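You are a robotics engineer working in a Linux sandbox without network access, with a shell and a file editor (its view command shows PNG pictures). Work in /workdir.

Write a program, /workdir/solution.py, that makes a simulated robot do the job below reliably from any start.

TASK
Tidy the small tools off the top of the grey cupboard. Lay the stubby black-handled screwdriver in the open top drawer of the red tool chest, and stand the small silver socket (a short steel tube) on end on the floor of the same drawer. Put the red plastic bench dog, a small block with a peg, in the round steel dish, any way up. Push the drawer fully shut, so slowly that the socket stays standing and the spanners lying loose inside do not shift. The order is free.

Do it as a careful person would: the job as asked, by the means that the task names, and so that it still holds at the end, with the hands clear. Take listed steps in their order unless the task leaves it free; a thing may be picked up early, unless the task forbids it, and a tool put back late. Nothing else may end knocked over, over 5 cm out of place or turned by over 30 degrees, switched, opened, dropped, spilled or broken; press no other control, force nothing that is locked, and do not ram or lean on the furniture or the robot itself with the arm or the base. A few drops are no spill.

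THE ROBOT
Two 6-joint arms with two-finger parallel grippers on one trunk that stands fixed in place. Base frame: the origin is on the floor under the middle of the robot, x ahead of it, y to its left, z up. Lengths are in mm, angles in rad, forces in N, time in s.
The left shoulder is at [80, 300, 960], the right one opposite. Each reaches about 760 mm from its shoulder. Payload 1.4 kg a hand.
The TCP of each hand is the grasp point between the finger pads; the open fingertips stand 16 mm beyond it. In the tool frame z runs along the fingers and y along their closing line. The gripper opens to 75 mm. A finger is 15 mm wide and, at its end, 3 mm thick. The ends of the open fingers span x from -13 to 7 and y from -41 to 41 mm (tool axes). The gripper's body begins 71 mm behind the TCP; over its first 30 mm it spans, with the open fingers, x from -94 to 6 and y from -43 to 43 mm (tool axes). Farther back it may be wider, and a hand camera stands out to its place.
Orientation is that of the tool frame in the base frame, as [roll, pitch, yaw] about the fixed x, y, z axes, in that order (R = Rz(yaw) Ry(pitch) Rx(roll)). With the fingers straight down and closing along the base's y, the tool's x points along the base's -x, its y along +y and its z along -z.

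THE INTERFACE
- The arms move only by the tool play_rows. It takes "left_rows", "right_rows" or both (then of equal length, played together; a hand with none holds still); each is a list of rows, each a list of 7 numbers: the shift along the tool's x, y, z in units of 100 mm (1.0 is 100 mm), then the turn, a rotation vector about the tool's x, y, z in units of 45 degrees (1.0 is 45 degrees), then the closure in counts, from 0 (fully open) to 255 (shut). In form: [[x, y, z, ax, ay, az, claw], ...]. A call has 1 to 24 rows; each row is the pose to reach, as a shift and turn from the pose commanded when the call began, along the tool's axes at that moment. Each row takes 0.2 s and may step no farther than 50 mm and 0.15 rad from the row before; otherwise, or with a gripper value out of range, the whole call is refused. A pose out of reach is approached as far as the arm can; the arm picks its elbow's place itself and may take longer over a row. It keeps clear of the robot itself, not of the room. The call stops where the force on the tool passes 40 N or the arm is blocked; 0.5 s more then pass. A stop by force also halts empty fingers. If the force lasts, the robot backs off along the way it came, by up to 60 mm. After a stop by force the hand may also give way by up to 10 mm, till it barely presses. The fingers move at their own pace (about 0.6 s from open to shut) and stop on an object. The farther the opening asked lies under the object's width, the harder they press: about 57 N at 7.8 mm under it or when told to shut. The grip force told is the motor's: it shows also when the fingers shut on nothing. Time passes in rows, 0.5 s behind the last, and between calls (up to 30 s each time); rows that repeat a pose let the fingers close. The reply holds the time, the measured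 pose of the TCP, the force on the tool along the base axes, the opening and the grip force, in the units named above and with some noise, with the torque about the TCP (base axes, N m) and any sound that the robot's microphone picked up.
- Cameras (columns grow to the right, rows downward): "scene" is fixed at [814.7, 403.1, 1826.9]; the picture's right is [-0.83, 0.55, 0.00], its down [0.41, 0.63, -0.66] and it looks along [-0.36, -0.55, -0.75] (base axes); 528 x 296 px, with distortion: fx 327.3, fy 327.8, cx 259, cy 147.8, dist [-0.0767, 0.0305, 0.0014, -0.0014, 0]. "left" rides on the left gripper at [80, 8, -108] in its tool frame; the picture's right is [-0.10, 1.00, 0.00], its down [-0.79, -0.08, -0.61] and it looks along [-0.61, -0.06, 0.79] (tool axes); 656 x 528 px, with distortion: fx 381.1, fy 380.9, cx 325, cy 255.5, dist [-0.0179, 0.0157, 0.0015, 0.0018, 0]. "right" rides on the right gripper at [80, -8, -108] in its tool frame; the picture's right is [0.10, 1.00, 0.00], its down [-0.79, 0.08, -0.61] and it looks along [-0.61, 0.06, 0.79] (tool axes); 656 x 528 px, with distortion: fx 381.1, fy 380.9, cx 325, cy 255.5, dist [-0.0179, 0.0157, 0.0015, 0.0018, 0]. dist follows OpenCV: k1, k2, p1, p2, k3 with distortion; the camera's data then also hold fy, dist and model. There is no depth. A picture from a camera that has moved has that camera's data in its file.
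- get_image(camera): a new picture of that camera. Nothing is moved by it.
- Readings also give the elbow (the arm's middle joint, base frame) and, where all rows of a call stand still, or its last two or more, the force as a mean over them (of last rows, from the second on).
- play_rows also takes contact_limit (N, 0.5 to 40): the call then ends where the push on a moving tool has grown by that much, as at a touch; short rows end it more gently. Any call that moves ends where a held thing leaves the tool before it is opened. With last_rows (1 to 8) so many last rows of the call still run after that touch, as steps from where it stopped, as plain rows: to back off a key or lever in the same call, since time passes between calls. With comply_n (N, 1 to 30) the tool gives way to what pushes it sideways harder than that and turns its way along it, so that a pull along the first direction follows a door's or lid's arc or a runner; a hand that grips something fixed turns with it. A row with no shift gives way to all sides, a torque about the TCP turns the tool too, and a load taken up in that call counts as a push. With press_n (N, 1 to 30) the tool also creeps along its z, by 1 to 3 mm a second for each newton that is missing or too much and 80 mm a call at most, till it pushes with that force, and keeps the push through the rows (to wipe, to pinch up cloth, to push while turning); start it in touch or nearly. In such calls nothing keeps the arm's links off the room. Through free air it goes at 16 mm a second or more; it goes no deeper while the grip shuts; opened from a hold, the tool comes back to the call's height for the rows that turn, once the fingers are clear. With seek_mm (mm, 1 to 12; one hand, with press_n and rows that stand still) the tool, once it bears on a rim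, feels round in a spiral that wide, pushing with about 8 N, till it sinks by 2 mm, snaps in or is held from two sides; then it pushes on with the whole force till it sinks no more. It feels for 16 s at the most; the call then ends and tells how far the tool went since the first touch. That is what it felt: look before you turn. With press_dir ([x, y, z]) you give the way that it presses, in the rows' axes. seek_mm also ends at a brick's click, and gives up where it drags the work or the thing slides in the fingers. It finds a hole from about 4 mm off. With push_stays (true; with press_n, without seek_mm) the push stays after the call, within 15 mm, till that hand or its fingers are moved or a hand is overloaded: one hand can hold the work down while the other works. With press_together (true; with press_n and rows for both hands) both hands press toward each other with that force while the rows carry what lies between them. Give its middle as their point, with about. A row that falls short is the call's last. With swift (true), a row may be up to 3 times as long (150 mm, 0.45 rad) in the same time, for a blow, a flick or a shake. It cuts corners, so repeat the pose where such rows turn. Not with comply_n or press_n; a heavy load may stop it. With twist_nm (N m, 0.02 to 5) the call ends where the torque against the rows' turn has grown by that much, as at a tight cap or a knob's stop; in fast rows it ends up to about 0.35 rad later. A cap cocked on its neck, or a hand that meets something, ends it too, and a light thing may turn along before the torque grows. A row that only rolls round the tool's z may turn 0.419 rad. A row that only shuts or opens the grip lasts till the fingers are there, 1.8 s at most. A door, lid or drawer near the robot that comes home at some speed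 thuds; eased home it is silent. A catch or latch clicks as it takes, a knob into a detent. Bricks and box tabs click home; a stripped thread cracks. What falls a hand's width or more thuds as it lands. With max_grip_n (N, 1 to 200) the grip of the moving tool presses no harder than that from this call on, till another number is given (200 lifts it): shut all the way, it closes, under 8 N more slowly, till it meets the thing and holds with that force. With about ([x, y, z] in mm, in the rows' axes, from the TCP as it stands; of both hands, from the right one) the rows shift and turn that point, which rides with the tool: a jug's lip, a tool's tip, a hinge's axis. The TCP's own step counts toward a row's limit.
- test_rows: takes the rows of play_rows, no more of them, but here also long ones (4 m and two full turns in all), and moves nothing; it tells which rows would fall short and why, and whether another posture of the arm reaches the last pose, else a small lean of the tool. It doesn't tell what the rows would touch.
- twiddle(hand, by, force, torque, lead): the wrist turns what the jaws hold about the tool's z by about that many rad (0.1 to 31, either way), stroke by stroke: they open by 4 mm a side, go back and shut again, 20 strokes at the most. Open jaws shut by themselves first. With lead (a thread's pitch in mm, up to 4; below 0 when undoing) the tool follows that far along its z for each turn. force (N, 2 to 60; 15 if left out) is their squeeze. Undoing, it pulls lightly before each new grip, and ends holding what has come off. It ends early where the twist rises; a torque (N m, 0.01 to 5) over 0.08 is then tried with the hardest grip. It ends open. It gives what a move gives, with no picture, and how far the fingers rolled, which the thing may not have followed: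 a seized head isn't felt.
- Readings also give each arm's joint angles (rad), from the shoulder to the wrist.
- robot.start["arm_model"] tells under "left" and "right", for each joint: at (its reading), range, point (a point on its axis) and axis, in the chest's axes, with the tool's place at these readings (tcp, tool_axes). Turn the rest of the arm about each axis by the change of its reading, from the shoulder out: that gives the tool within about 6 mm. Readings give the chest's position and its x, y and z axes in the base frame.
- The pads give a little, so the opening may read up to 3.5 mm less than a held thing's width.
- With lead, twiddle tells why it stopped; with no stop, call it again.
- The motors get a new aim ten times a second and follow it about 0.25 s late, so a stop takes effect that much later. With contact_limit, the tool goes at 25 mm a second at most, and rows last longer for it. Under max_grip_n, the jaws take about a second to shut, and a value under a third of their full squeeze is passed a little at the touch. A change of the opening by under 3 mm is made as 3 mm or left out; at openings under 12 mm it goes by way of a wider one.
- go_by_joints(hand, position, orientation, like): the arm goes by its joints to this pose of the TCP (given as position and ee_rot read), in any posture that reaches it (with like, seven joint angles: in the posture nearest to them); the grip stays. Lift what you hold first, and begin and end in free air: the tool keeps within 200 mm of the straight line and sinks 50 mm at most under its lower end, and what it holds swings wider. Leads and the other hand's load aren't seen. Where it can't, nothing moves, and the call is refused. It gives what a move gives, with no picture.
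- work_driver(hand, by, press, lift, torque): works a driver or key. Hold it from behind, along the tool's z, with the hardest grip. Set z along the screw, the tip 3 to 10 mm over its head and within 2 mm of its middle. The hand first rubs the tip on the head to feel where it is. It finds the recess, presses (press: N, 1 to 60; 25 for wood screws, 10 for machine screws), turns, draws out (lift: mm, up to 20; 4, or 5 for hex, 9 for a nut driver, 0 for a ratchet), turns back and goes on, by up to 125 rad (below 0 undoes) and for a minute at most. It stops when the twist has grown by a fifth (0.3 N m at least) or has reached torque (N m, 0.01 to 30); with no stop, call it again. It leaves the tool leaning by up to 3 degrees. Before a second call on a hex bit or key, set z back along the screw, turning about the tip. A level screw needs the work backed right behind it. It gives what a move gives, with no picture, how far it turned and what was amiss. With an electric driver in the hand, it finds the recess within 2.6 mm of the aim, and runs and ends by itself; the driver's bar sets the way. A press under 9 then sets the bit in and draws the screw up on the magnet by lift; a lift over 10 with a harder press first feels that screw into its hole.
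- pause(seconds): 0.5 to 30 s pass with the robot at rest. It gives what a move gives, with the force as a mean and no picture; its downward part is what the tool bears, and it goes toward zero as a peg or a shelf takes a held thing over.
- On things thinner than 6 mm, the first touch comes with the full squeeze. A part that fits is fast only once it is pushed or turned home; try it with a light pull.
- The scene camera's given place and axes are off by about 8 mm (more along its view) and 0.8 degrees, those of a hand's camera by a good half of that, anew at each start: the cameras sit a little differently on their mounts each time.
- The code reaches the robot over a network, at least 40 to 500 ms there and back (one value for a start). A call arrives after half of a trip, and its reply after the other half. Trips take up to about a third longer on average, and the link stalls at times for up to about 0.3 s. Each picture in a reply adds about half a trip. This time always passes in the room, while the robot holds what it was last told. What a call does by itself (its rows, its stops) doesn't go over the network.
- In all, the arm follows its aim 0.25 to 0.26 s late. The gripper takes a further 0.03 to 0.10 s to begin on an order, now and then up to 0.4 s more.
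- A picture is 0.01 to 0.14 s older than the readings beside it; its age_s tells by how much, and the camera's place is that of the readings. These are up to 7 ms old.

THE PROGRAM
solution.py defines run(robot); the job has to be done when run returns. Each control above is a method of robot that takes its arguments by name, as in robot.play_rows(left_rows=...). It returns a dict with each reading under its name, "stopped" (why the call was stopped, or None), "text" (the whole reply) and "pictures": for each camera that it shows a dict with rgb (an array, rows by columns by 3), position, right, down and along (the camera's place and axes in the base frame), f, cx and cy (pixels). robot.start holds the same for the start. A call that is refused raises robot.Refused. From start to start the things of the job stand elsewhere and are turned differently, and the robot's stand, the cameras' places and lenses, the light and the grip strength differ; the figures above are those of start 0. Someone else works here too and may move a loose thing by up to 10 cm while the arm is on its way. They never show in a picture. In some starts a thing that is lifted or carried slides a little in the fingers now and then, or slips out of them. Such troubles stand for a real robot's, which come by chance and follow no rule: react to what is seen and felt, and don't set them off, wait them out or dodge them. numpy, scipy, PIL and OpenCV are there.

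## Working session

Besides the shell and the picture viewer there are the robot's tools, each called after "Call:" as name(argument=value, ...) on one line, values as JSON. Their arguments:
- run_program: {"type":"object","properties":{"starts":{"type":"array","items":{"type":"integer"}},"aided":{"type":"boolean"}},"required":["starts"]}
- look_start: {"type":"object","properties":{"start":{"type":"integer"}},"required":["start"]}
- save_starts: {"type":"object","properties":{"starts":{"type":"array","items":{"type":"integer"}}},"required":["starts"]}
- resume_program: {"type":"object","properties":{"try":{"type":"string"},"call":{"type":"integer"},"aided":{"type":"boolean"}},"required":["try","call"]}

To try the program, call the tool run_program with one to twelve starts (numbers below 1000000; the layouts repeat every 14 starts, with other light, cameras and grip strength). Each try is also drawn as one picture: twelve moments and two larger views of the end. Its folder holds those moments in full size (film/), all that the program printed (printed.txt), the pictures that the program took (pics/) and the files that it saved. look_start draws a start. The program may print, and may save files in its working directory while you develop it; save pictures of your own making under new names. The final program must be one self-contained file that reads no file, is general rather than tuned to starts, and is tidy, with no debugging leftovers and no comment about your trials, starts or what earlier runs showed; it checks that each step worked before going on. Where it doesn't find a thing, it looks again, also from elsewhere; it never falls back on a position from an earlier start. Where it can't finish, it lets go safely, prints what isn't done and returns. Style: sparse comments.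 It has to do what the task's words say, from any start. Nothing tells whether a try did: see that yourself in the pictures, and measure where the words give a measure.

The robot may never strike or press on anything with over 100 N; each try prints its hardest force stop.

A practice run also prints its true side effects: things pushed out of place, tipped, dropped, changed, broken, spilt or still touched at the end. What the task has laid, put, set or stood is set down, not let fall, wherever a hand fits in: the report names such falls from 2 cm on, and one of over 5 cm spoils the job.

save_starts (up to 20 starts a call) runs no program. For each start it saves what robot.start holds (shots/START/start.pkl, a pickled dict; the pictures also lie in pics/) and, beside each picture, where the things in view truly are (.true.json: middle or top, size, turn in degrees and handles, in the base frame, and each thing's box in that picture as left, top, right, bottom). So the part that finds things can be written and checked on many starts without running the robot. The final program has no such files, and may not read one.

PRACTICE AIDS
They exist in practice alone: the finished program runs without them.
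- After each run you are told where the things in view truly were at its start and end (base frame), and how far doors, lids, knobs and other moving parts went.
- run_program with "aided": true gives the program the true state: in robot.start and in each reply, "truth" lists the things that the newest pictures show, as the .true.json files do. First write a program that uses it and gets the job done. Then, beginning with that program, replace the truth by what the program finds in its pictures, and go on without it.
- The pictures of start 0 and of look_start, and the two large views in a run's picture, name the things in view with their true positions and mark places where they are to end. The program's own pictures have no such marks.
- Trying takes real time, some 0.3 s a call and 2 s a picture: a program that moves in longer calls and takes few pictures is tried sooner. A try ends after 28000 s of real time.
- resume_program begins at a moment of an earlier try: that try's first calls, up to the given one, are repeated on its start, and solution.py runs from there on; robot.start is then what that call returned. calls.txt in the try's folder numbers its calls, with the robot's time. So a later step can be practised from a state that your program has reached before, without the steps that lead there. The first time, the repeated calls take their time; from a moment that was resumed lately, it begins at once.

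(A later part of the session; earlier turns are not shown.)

View /tmp/sheets/a.png

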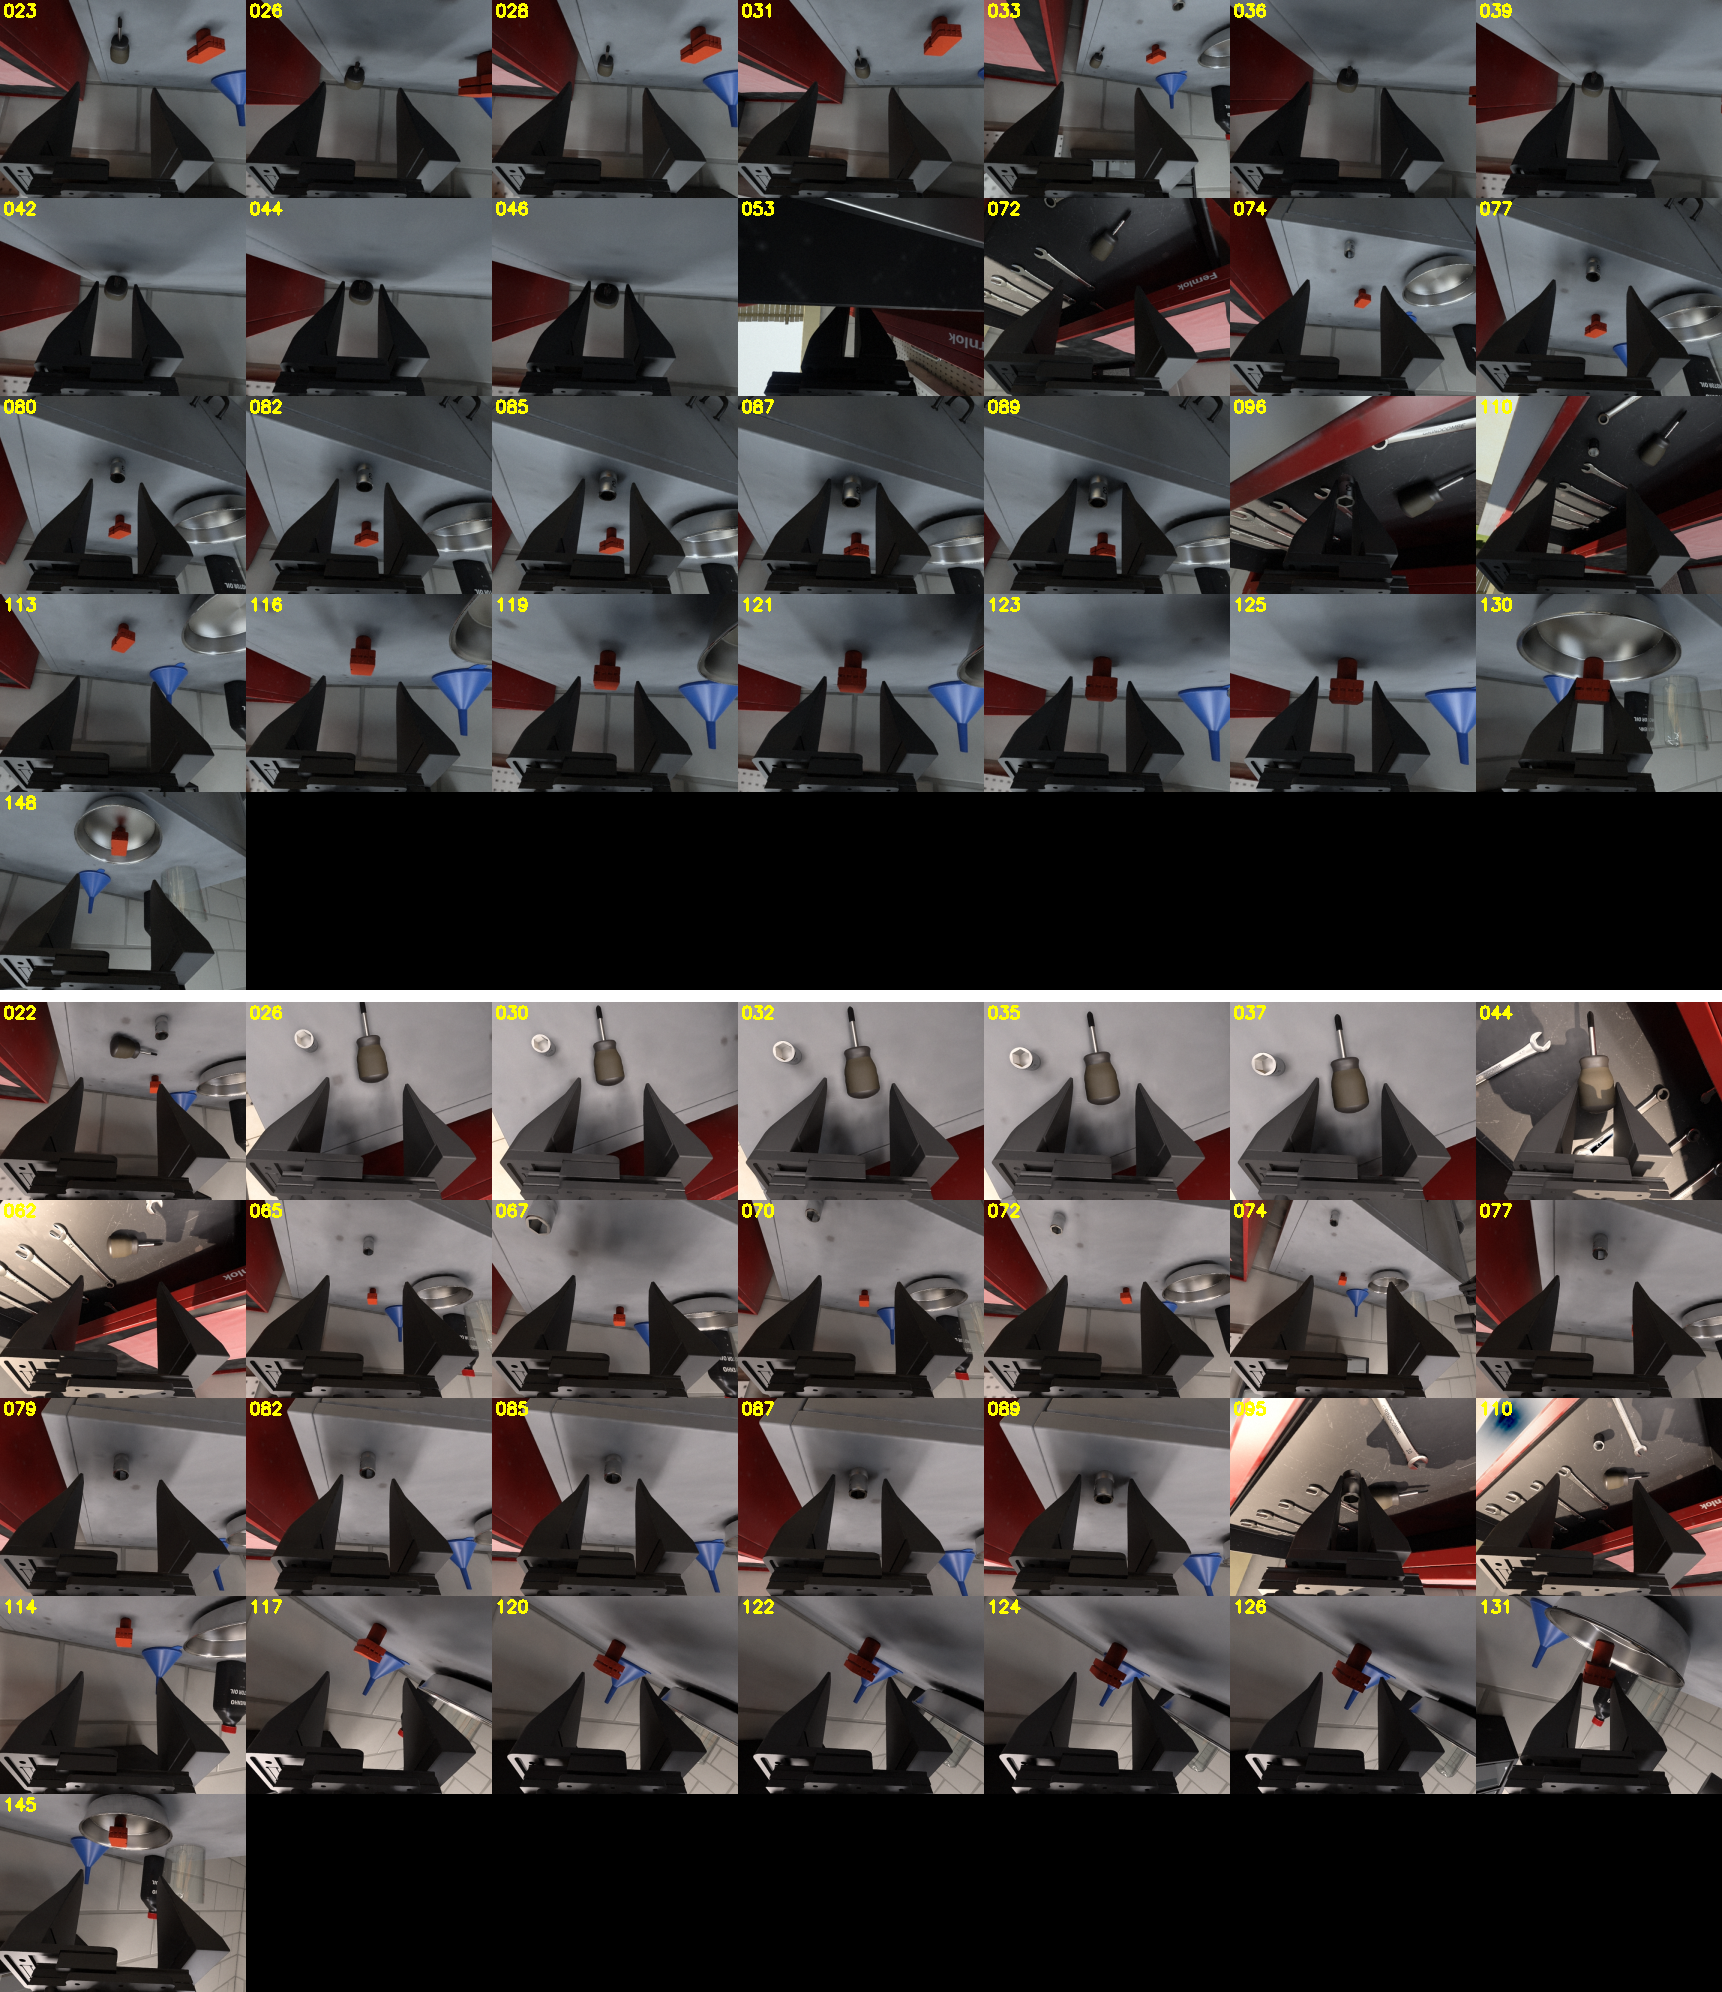

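View /tmp/sheets/b.png

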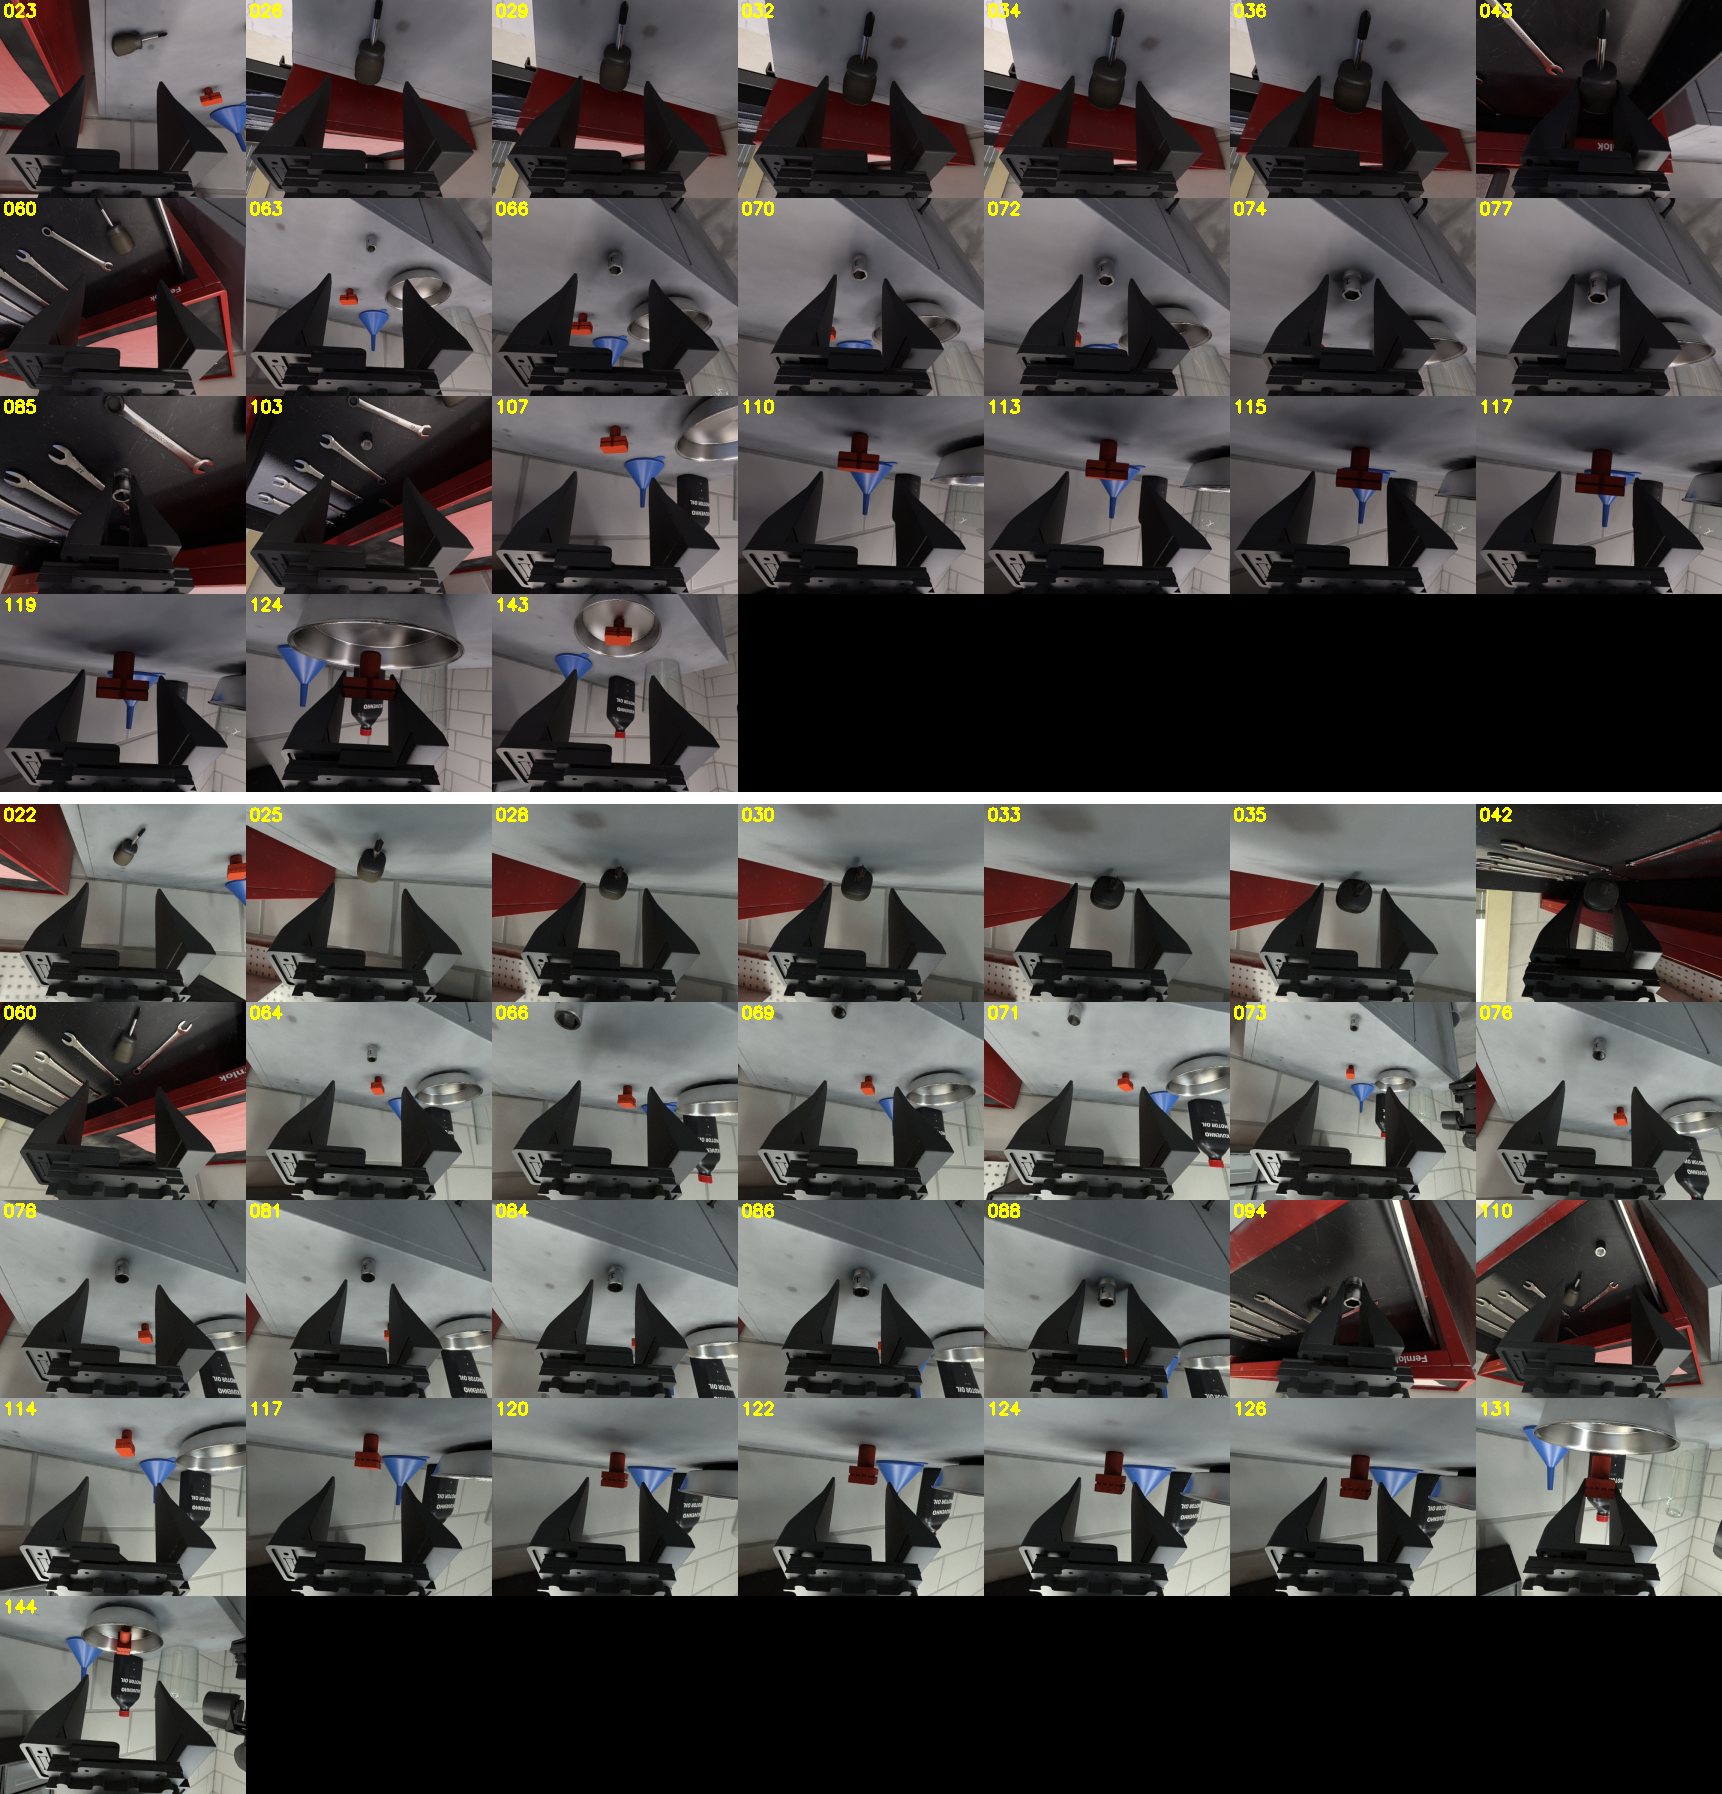

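View /tmp/sheets/c.png

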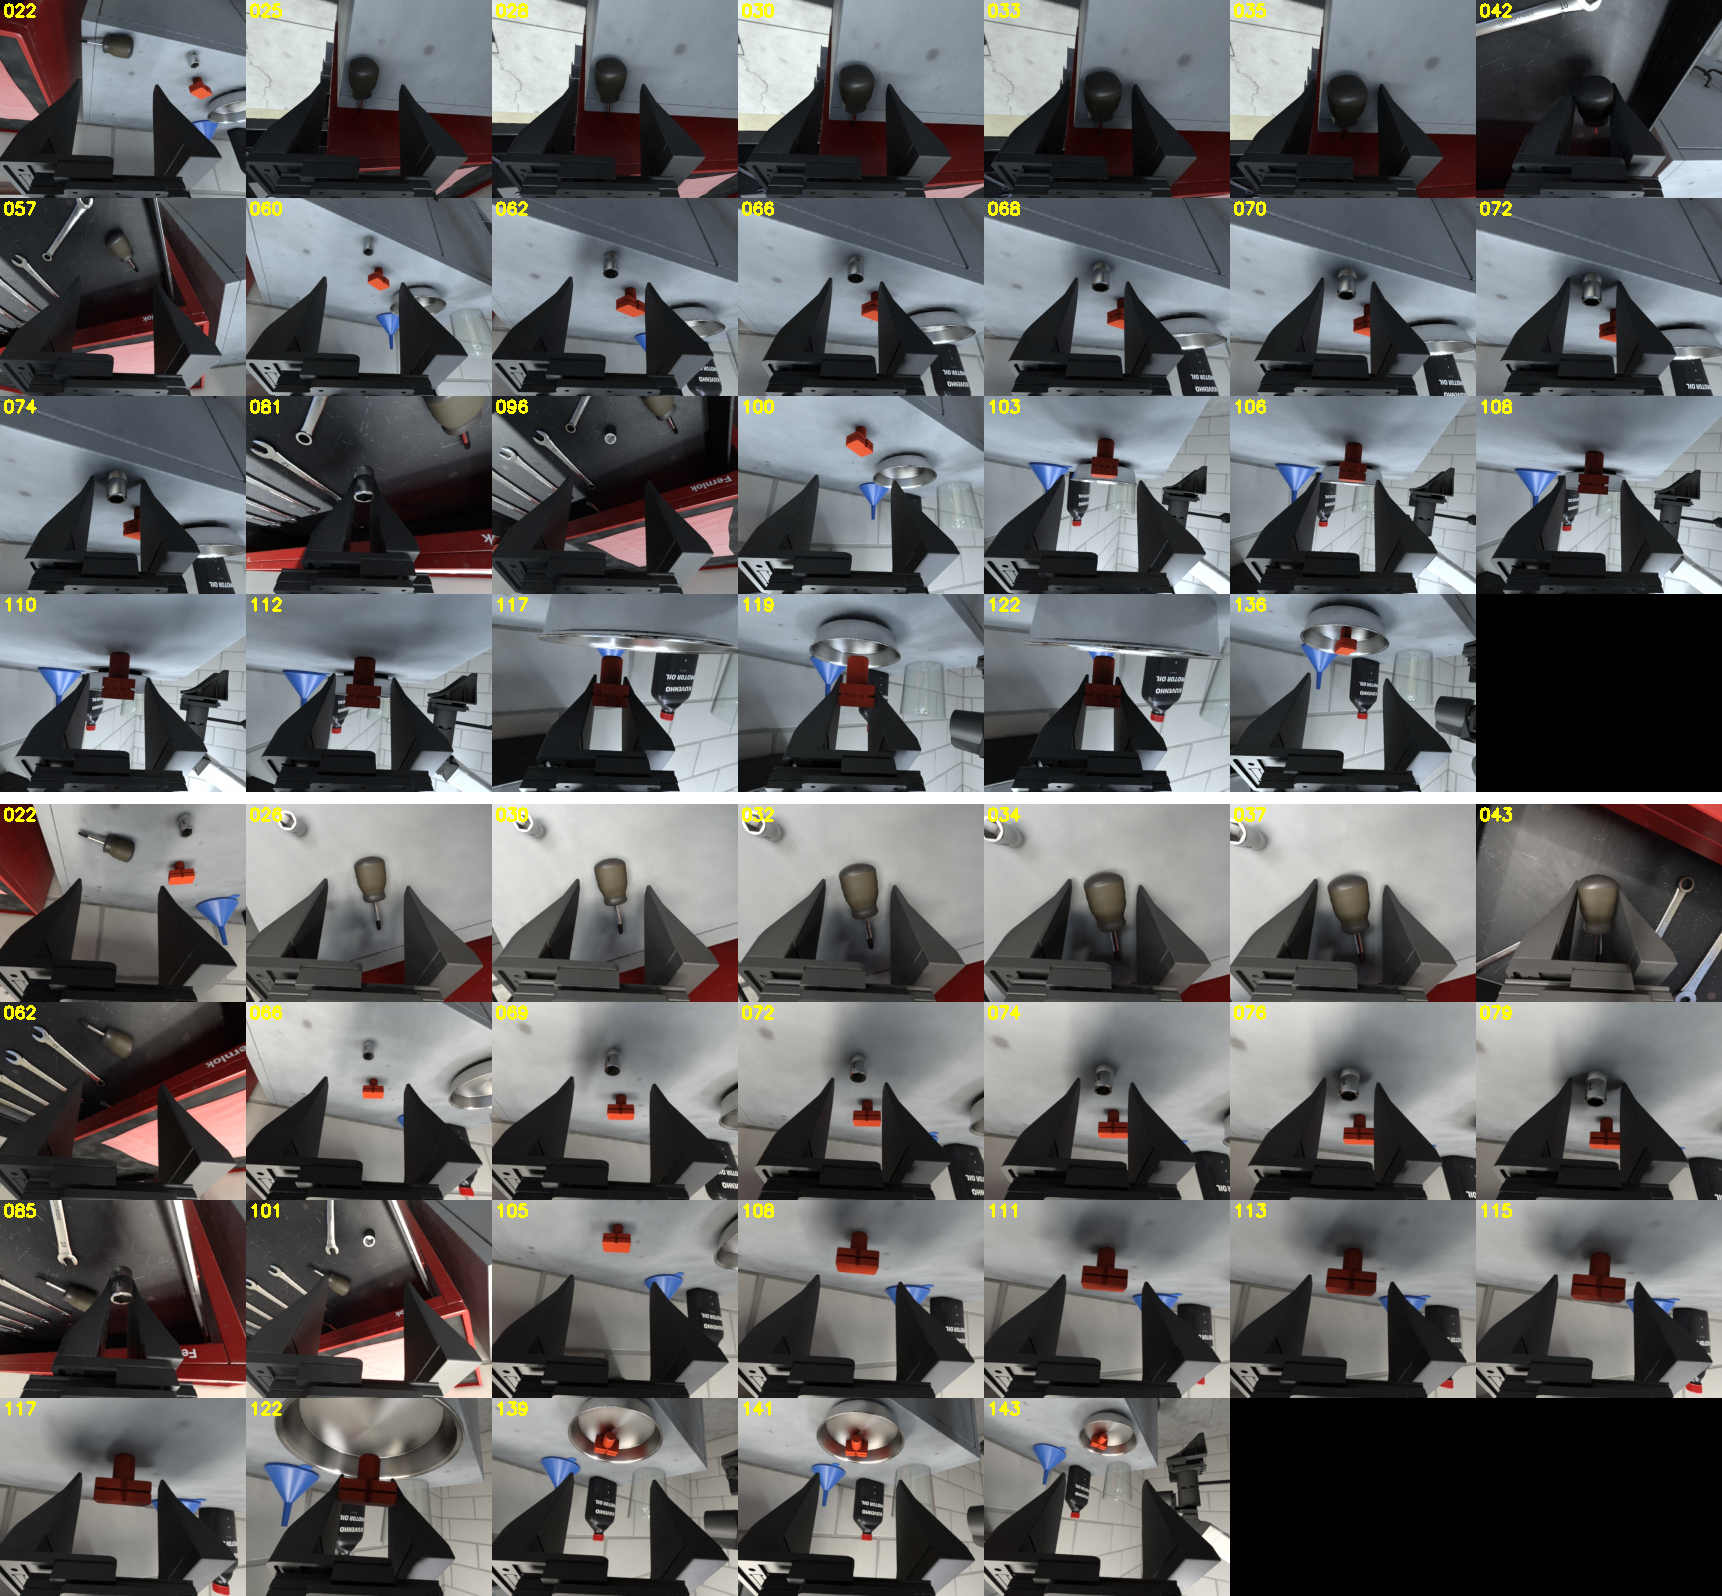

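View /tmp/sheets/d.png

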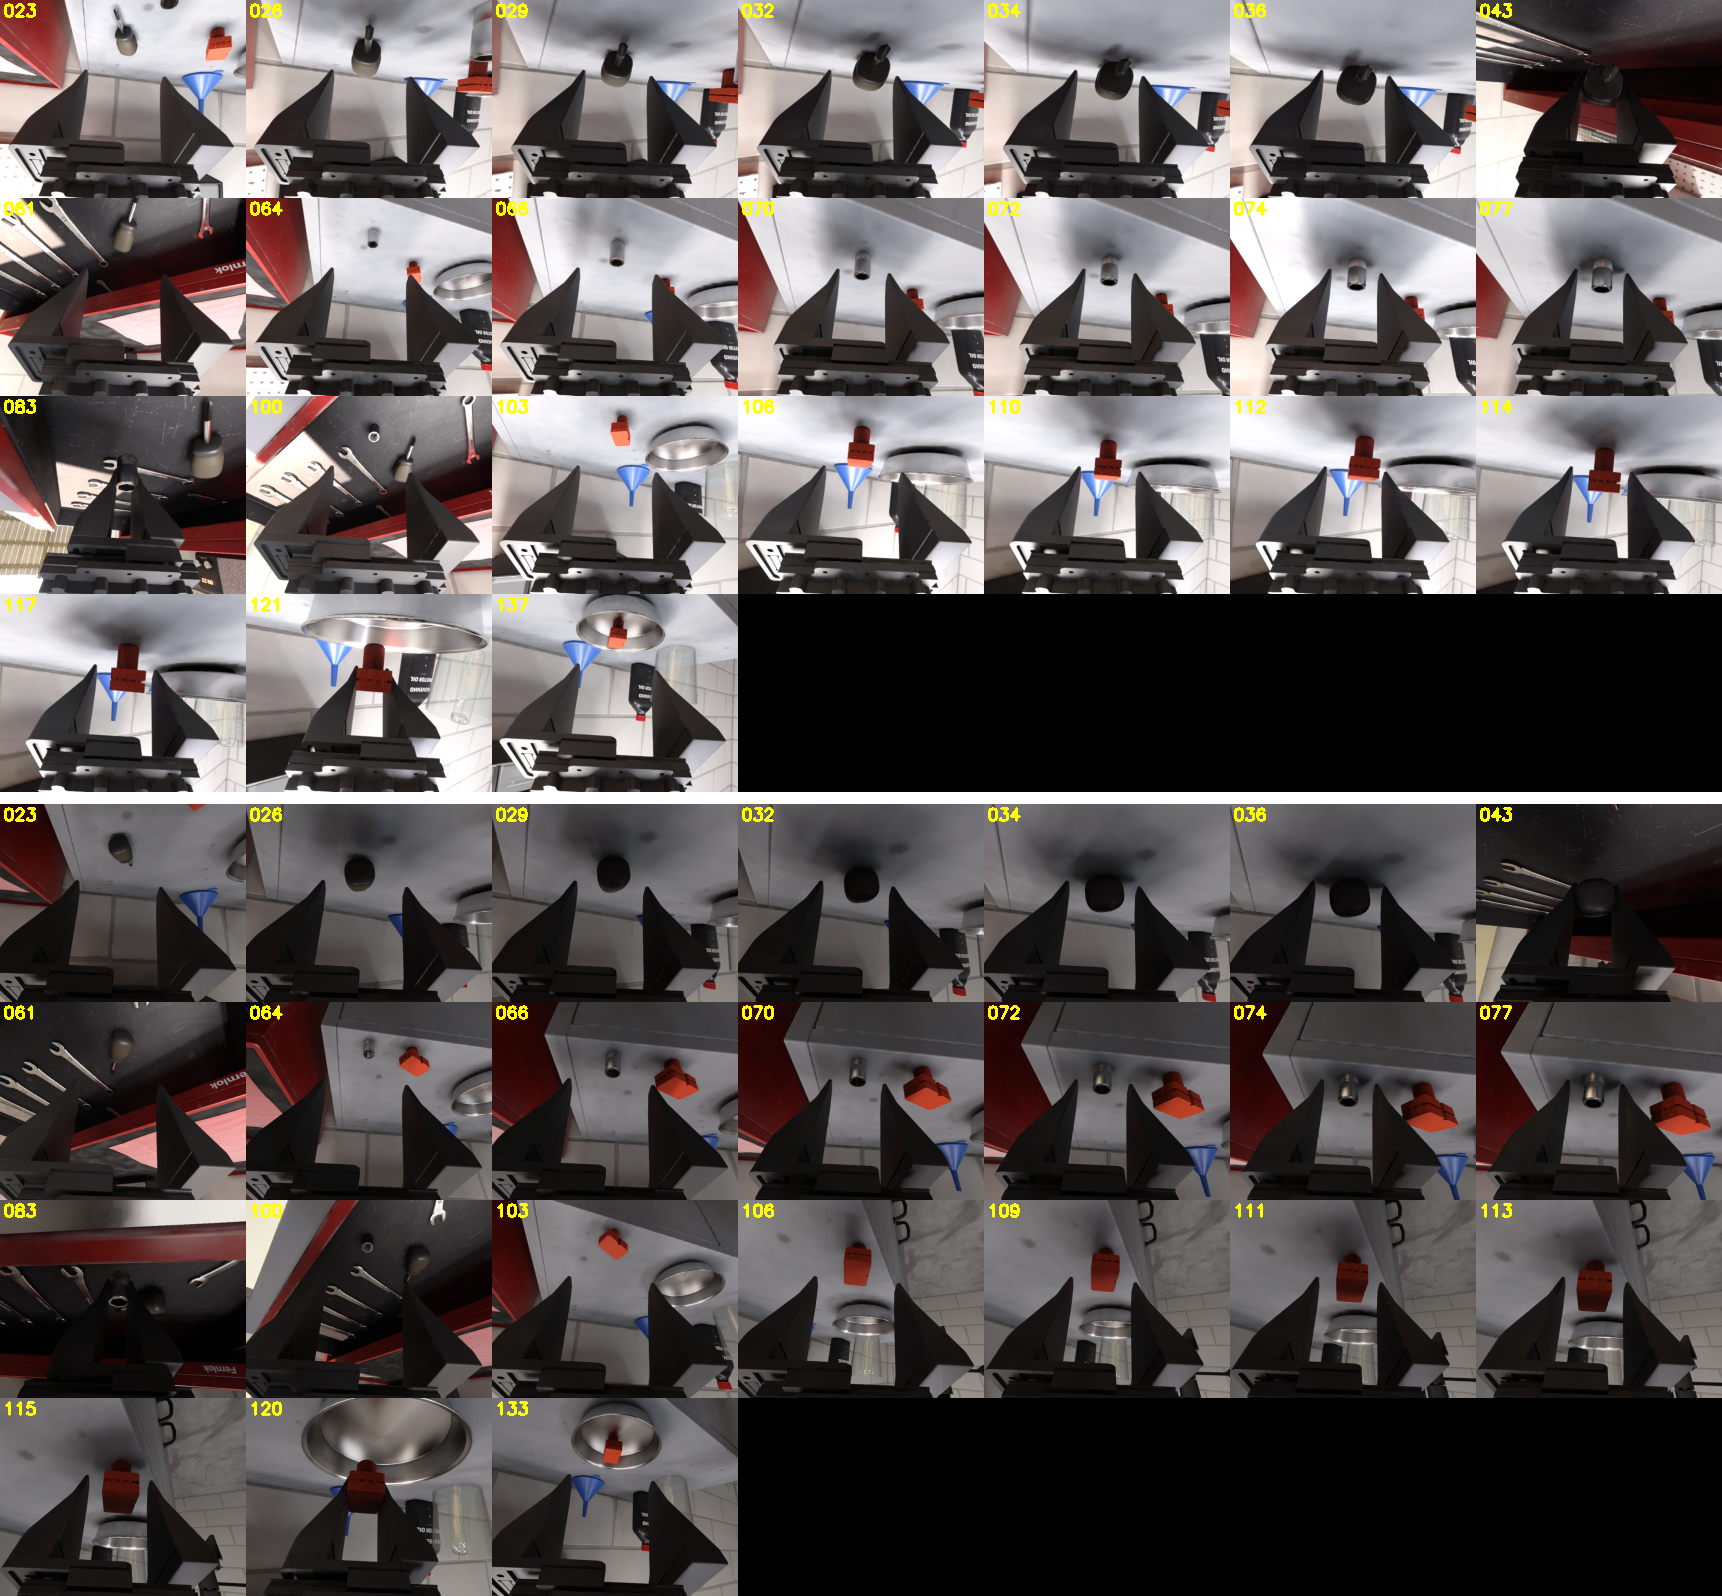

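View /tmp/sheets/141.png

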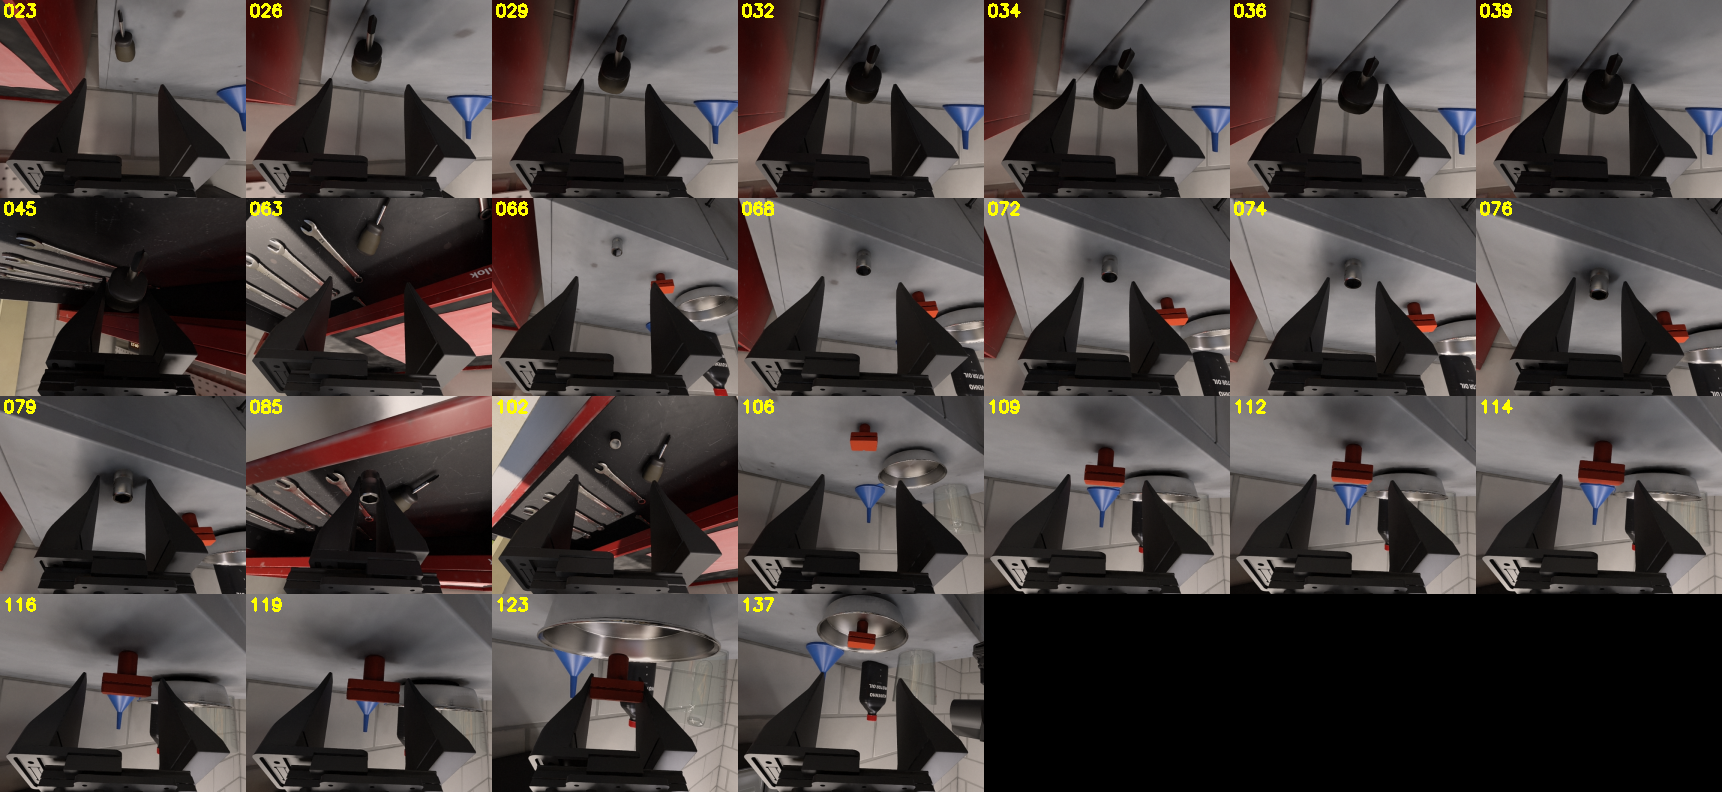

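```bash
cd /workdir && cmp solution.py dev/final_031.py && cat > solution.py <<'EOF'
def run(robot):
    print('stopped:', robot.start.get('stopped'))
    print(robot.start['text'])
EOF
```

```text
(no output)
```

Call:
resume_program(try="031_start135", call=33)

```text
start 135: the program ran to its end; ended at 74 s after 0 calls; force stops 0; side effects: stubby screwdriver was let fall 5 cm into its place; picture: runs/045_start135/film.png
truly, at the start (base frame, mm): top tool chest drawer inside top [409.0, -700.0, 852.0], turned -90.0 degrees; stubby screwdriver middle [489.0, -251.0, 916.0], turned 163.0 degrees; bench dog middle [635.0, 54.0, 920.0], turned -7.0 degrees; steel parts dish middle [516.0, 138.0, 921.0], turned 98.0 degrees; top tool chest drawer middle [319.0, -700.0, 872.0], slid to 250.0 (shut 0.0, open 375.0); ten millimetre spanner middle [381.0, -561.0, 855.0], turned 43.0 degrees; measuring jug middle [588.0, 370.0, 972.0], turned -120.0 degrees; twelve millimetre spanner middle [359.0, -650.0, 856.0], turned -179.0 degrees; shop towel middle [627.0, -551.0, 961.0], its own corners [[764.0, -396.0, 961.0], [483.0, -413.0, 961.0], [495.0, -697.0, 962.0], [776.0, -680.0, 961.0]], 100% lying open; fourteen millimetre spanner middle [359.0, -735.0, 856.0], turned -180.0 degrees; left cupboard door middle [457.0, 245.0, 470.0], turned to 0.0 degrees (shut 0.0, open 105.0)
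truly, at the end (base frame, mm): top tool chest drawer inside top [409.0, -700.0, 852.0], turned -90.0 degrees; stubby screwdriver middle [503.0, -229.0, 916.0], turned 153.0 degrees; steel parts dish middle [516.0, 138.0, 921.0], turned 98.0 degrees; top tool chest drawer middle [319.0, -700.0, 872.0], slid to 250.0 (shut 0.0, open 375.0); ten millimetre spanner middle [381.0, -561.0, 855.0], turned 43.0 degrees; measuring jug middle [588.0, 370.0, 972.0], turned -120.0 degrees; shop towel middle [627.0, -551.0, 961.0], its own corners [[764.0, -396.0, 961.0], [483.0, -413.0, 961.0], [495.0, -697.0, 962.0], [776.0, -680.0, 961.0]], 100% lying open; bottom right parts cabinet drawer middle [813.0, -235.0, 1229.0], slid to 0.0 (shut 0.0, open 125.0); bottom third parts cabinet drawer middle [813.0, -138.0, 1229.0], slid to 0.0 (shut 0.0, open 125.0); third right parts cabinet drawer middle [813.0, -235.0, 1302.0], slid to 0.0 (shut 0.0, open 125.0); twelve millimetre spanner middle [359.0, -650.0, 856.0], turned -179.0 degrees; left cupboard door middle [457.0, 245.0, 470.0], turned to 0.0 degrees (shut 0.0, open 105.0); bottom second parts cabinet drawer middle [813.0, -41.0, 1229.0], slid to 0.0 (shut 0.0, open 125.0)
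truly, parts that move: top tool chest drawer slides from 0 (shut) to 375 (open) mm: 250 at the start, 250 to 250 on the way, 250 at the end; left cupboard door turns from 0 (shut) to 105 (open) degrees: 0 at the start, 0 to 0 on the way, 0 at the end; bottom right parts cabinet drawer slides from 0 (shut) to 125 (open) mm: 0 at the start, 0 to 0 on the way, 0 at the end; bottom third parts cabinet drawer slides from 0 (shut) to 125 (open) mm: 0 at the start, 0 to 0 on the way, 0 at the end; second tool chest drawer slides from 0 (shut) to 375 (open) mm: 0 at the start, 0 to 0 on the way, 0 at the end; third right parts cabinet drawer slides from 0 (shut) to 125 (open) mm: 0 at the start, 0 to 0 on the way, 0 at the end; bottom second parts cabinet drawer slides from 0 (shut) to 125 (open) mm: 0 at the start, 0 to 0 on the way, 0 at the end
stopped: None
time: 73.9
left_position: [306.5, 297.5, 885.2]
left_ee_rot: [-3.135, 0.005, 3.129]
left_force: [0.2, 0.1, -0.1]
left_mean force: [-0.15, 0.13, -0.09]
left_torque: [0.02, -0.01, 0.02]
left_opening: 75.0
left_grasp_force: 0.1
left_joint angles: [0.007, 0.136, 0.0, 2.065, 0.935, 1.564, -0.005]
left_elbow: [115.9, 300.0, 1222.1]
right_position: [510.2, -268.4, 994.6]
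right_ee_rot: [-3.131, 0.227, 2.951]
right_force: [0.2, 0.6, 0.9]
right_mean force: [-0.34, 0.12, -0.22]
right_torque: [-0.03, -0.01, -0.03]
right_opening: 16.0
right_grasp_force: 0.1
right_joint angles: [0.072, 0.778, 0.0, 0.663, 1.482, 1.639, 0.255]
right_elbow: [265.0, -284.9, 1148.1]
right joints allow a turn about the tool's z of: [1.745, -2.269]
chest position: [0.1, -0.1, 960.1]
chest axes: [[1.0, 0.0, 0.0], [0.0, 1.0, 0.0], [0.0, 0.0, 1.0]]
```

Call:
resume_program(try="031_start135", call=32)

```text
start 135: the program ran to its end; ended at 72 s after 0 calls; force stops 0; side effects: stubby screwdriver was let fall 5 cm into its place; picture: runs/046_start135/film.png
truly, at the start (base frame, mm): top tool chest drawer inside top [409.0, -700.0, 852.0], turned -90.0 degrees; stubby screwdriver middle [489.0, -251.0, 916.0], turned 163.0 degrees; bench dog middle [635.0, 54.0, 920.0], turned -7.0 degrees; steel parts dish middle [516.0, 138.0, 921.0], turned 98.0 degrees; top tool chest drawer middle [319.0, -700.0, 872.0], slid to 250.0 (shut 0.0, open 375.0); ten millimetre spanner middle [381.0, -561.0, 855.0], turned 43.0 degrees; measuring jug middle [588.0, 370.0, 972.0], turned -120.0 degrees; twelve millimetre spanner middle [359.0, -650.0, 856.0], turned -179.0 degrees; shop towel middle [627.0, -551.0, 961.0], its own corners [[764.0, -396.0, 961.0], [483.0, -413.0, 961.0], [495.0, -697.0, 962.0], [776.0, -680.0, 961.0]], 100% lying open; fourteen millimetre spanner middle [359.0, -735.0, 856.0], turned -180.0 degrees; left cupboard door middle [457.0, 245.0, 470.0], turned to 0.0 degrees (shut 0.0, open 105.0)
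truly, at the end (base frame, mm): top tool chest drawer inside top [409.0, -700.0, 852.0], turned -90.0 degrees; stubby screwdriver middle [503.0, -229.0, 916.0], turned 153.0 degrees; steel parts dish middle [516.0, 138.0, 921.0], turned 98.0 degrees; top tool chest drawer middle [319.0, -700.0, 872.0], slid to 250.0 (shut 0.0, open 375.0); ten millimetre spanner middle [381.0, -561.0, 855.0], turned 43.0 degrees; measuring jug middle [588.0, 370.0, 972.0], turned -120.0 degrees; shop towel middle [627.0, -551.0, 961.0], its own corners [[764.0, -396.0, 961.0], [483.0, -413.0, 961.0], [495.0, -697.0, 962.0], [776.0, -680.0, 961.0]], 100% lying open; bottom right parts cabinet drawer middle [813.0, -235.0, 1229.0], slid to 0.0 (shut 0.0, open 125.0); bottom third parts cabinet drawer middle [813.0, -138.0, 1229.0], slid to 0.0 (shut 0.0, open 125.0); third right parts cabinet drawer middle [813.0, -235.0, 1302.0], slid to 0.0 (shut 0.0, open 125.0); twelve millimetre spanner middle [359.0, -650.0, 856.0], turned -179.0 degrees; left cupboard door middle [457.0, 245.0, 470.0], turned to 0.0 degrees (shut 0.0, open 105.0); bottom second parts cabinet drawer middle [813.0, -41.0, 1229.0], slid to 0.0 (shut 0.0, open 125.0)
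truly, parts that move: top tool chest drawer slides from 0 (shut) to 375 (open) mm: 250 at the start, 250 to 250 on the way, 250 at the end; left cupboard door turns from 0 (shut) to 105 (open) degrees: 0 at the start, 0 to 0 on the way, 0 at the end; bottom right parts cabinet drawer slides from 0 (shut) to 125 (open) mm: 0 at the start, 0 to 0 on the way, 0 at the end; bottom third parts cabinet drawer slides from 0 (shut) to 125 (open) mm: 0 at the start, 0 to 0 on the way, 0 at the end; second tool chest drawer slides from 0 (shut) to 375 (open) mm: 0 at the start, 0 to 0 on the way, 0 at the end; third right parts cabinet drawer slides from 0 (shut) to 125 (open) mm: 0 at the start, 0 to 0 on the way, 0 at the end; bottom second parts cabinet drawer slides from 0 (shut) to 125 (open) mm: 0 at the start, 0 to 0 on the way, 0 at the end
stopped: stopped in row 5 (right hand): the held thing left the tool; the commanded pose is now the measured one
time: 72.1
left_position: [306.5, 297.4, 885.2]
left_ee_rot: [-3.135, 0.005, 3.129]
left_force: [0.2, 0.1, -0.2]
left_torque: [-0.01, 0.01, -0.01]
left_opening: 75.0
left_grasp_force: 0.1
left_joint angles: [0.007, 0.136, 0.0, 2.065, 0.935, 1.564, -0.005]
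left_elbow: [115.9, 300.0, 1222.1]
right_position: [509.9, -268.6, 994.7]
right_ee_rot: [-3.131, 0.227, 2.949]
right_force: [0.9, -0.2, 0.3]
right_torque: [0.01, 0.03, 0.03]
right_opening: 0.0
right_grasp_force: 35.5
right_joint angles: [0.07, 0.778, 0.0, 0.663, 1.482, 1.639, 0.255]
right_elbow: [265.1, -286.1, 1147.8]
right joints allow a turn about the tool's z of: [1.745, -2.269]
chest position: [0.1, -0.1, 960.1]
chest axes: [[1.0, 0.0, 0.0], [0.0, 1.0, 0.0], [0.0, 0.0, 1.0]]
stopped in row 5 (right hand): the held thing left the tool; the commanded pose is now the measured one
```

```bash
cd /workdir && cp dev/final_031.py solution.py && md5sum solution.py runs/031_start1{30,35,41}/solution.py && wc -l solution.py && python3 -c "import solution; print(callable(solution.run))" && rm -rf __pycache__
```

```text
f6bda3d3d651135fab84cef03b477433  solution.py
f6bda3d3d651135fab84cef03b477433  runs/031_start130/solution.py
f6bda3d3d651135fab84cef03b477433  runs/031_start135/solution.py
f6bda3d3d651135fab84cef03b477433  runs/031_start141/solution.py
1316 solution.py
True
```

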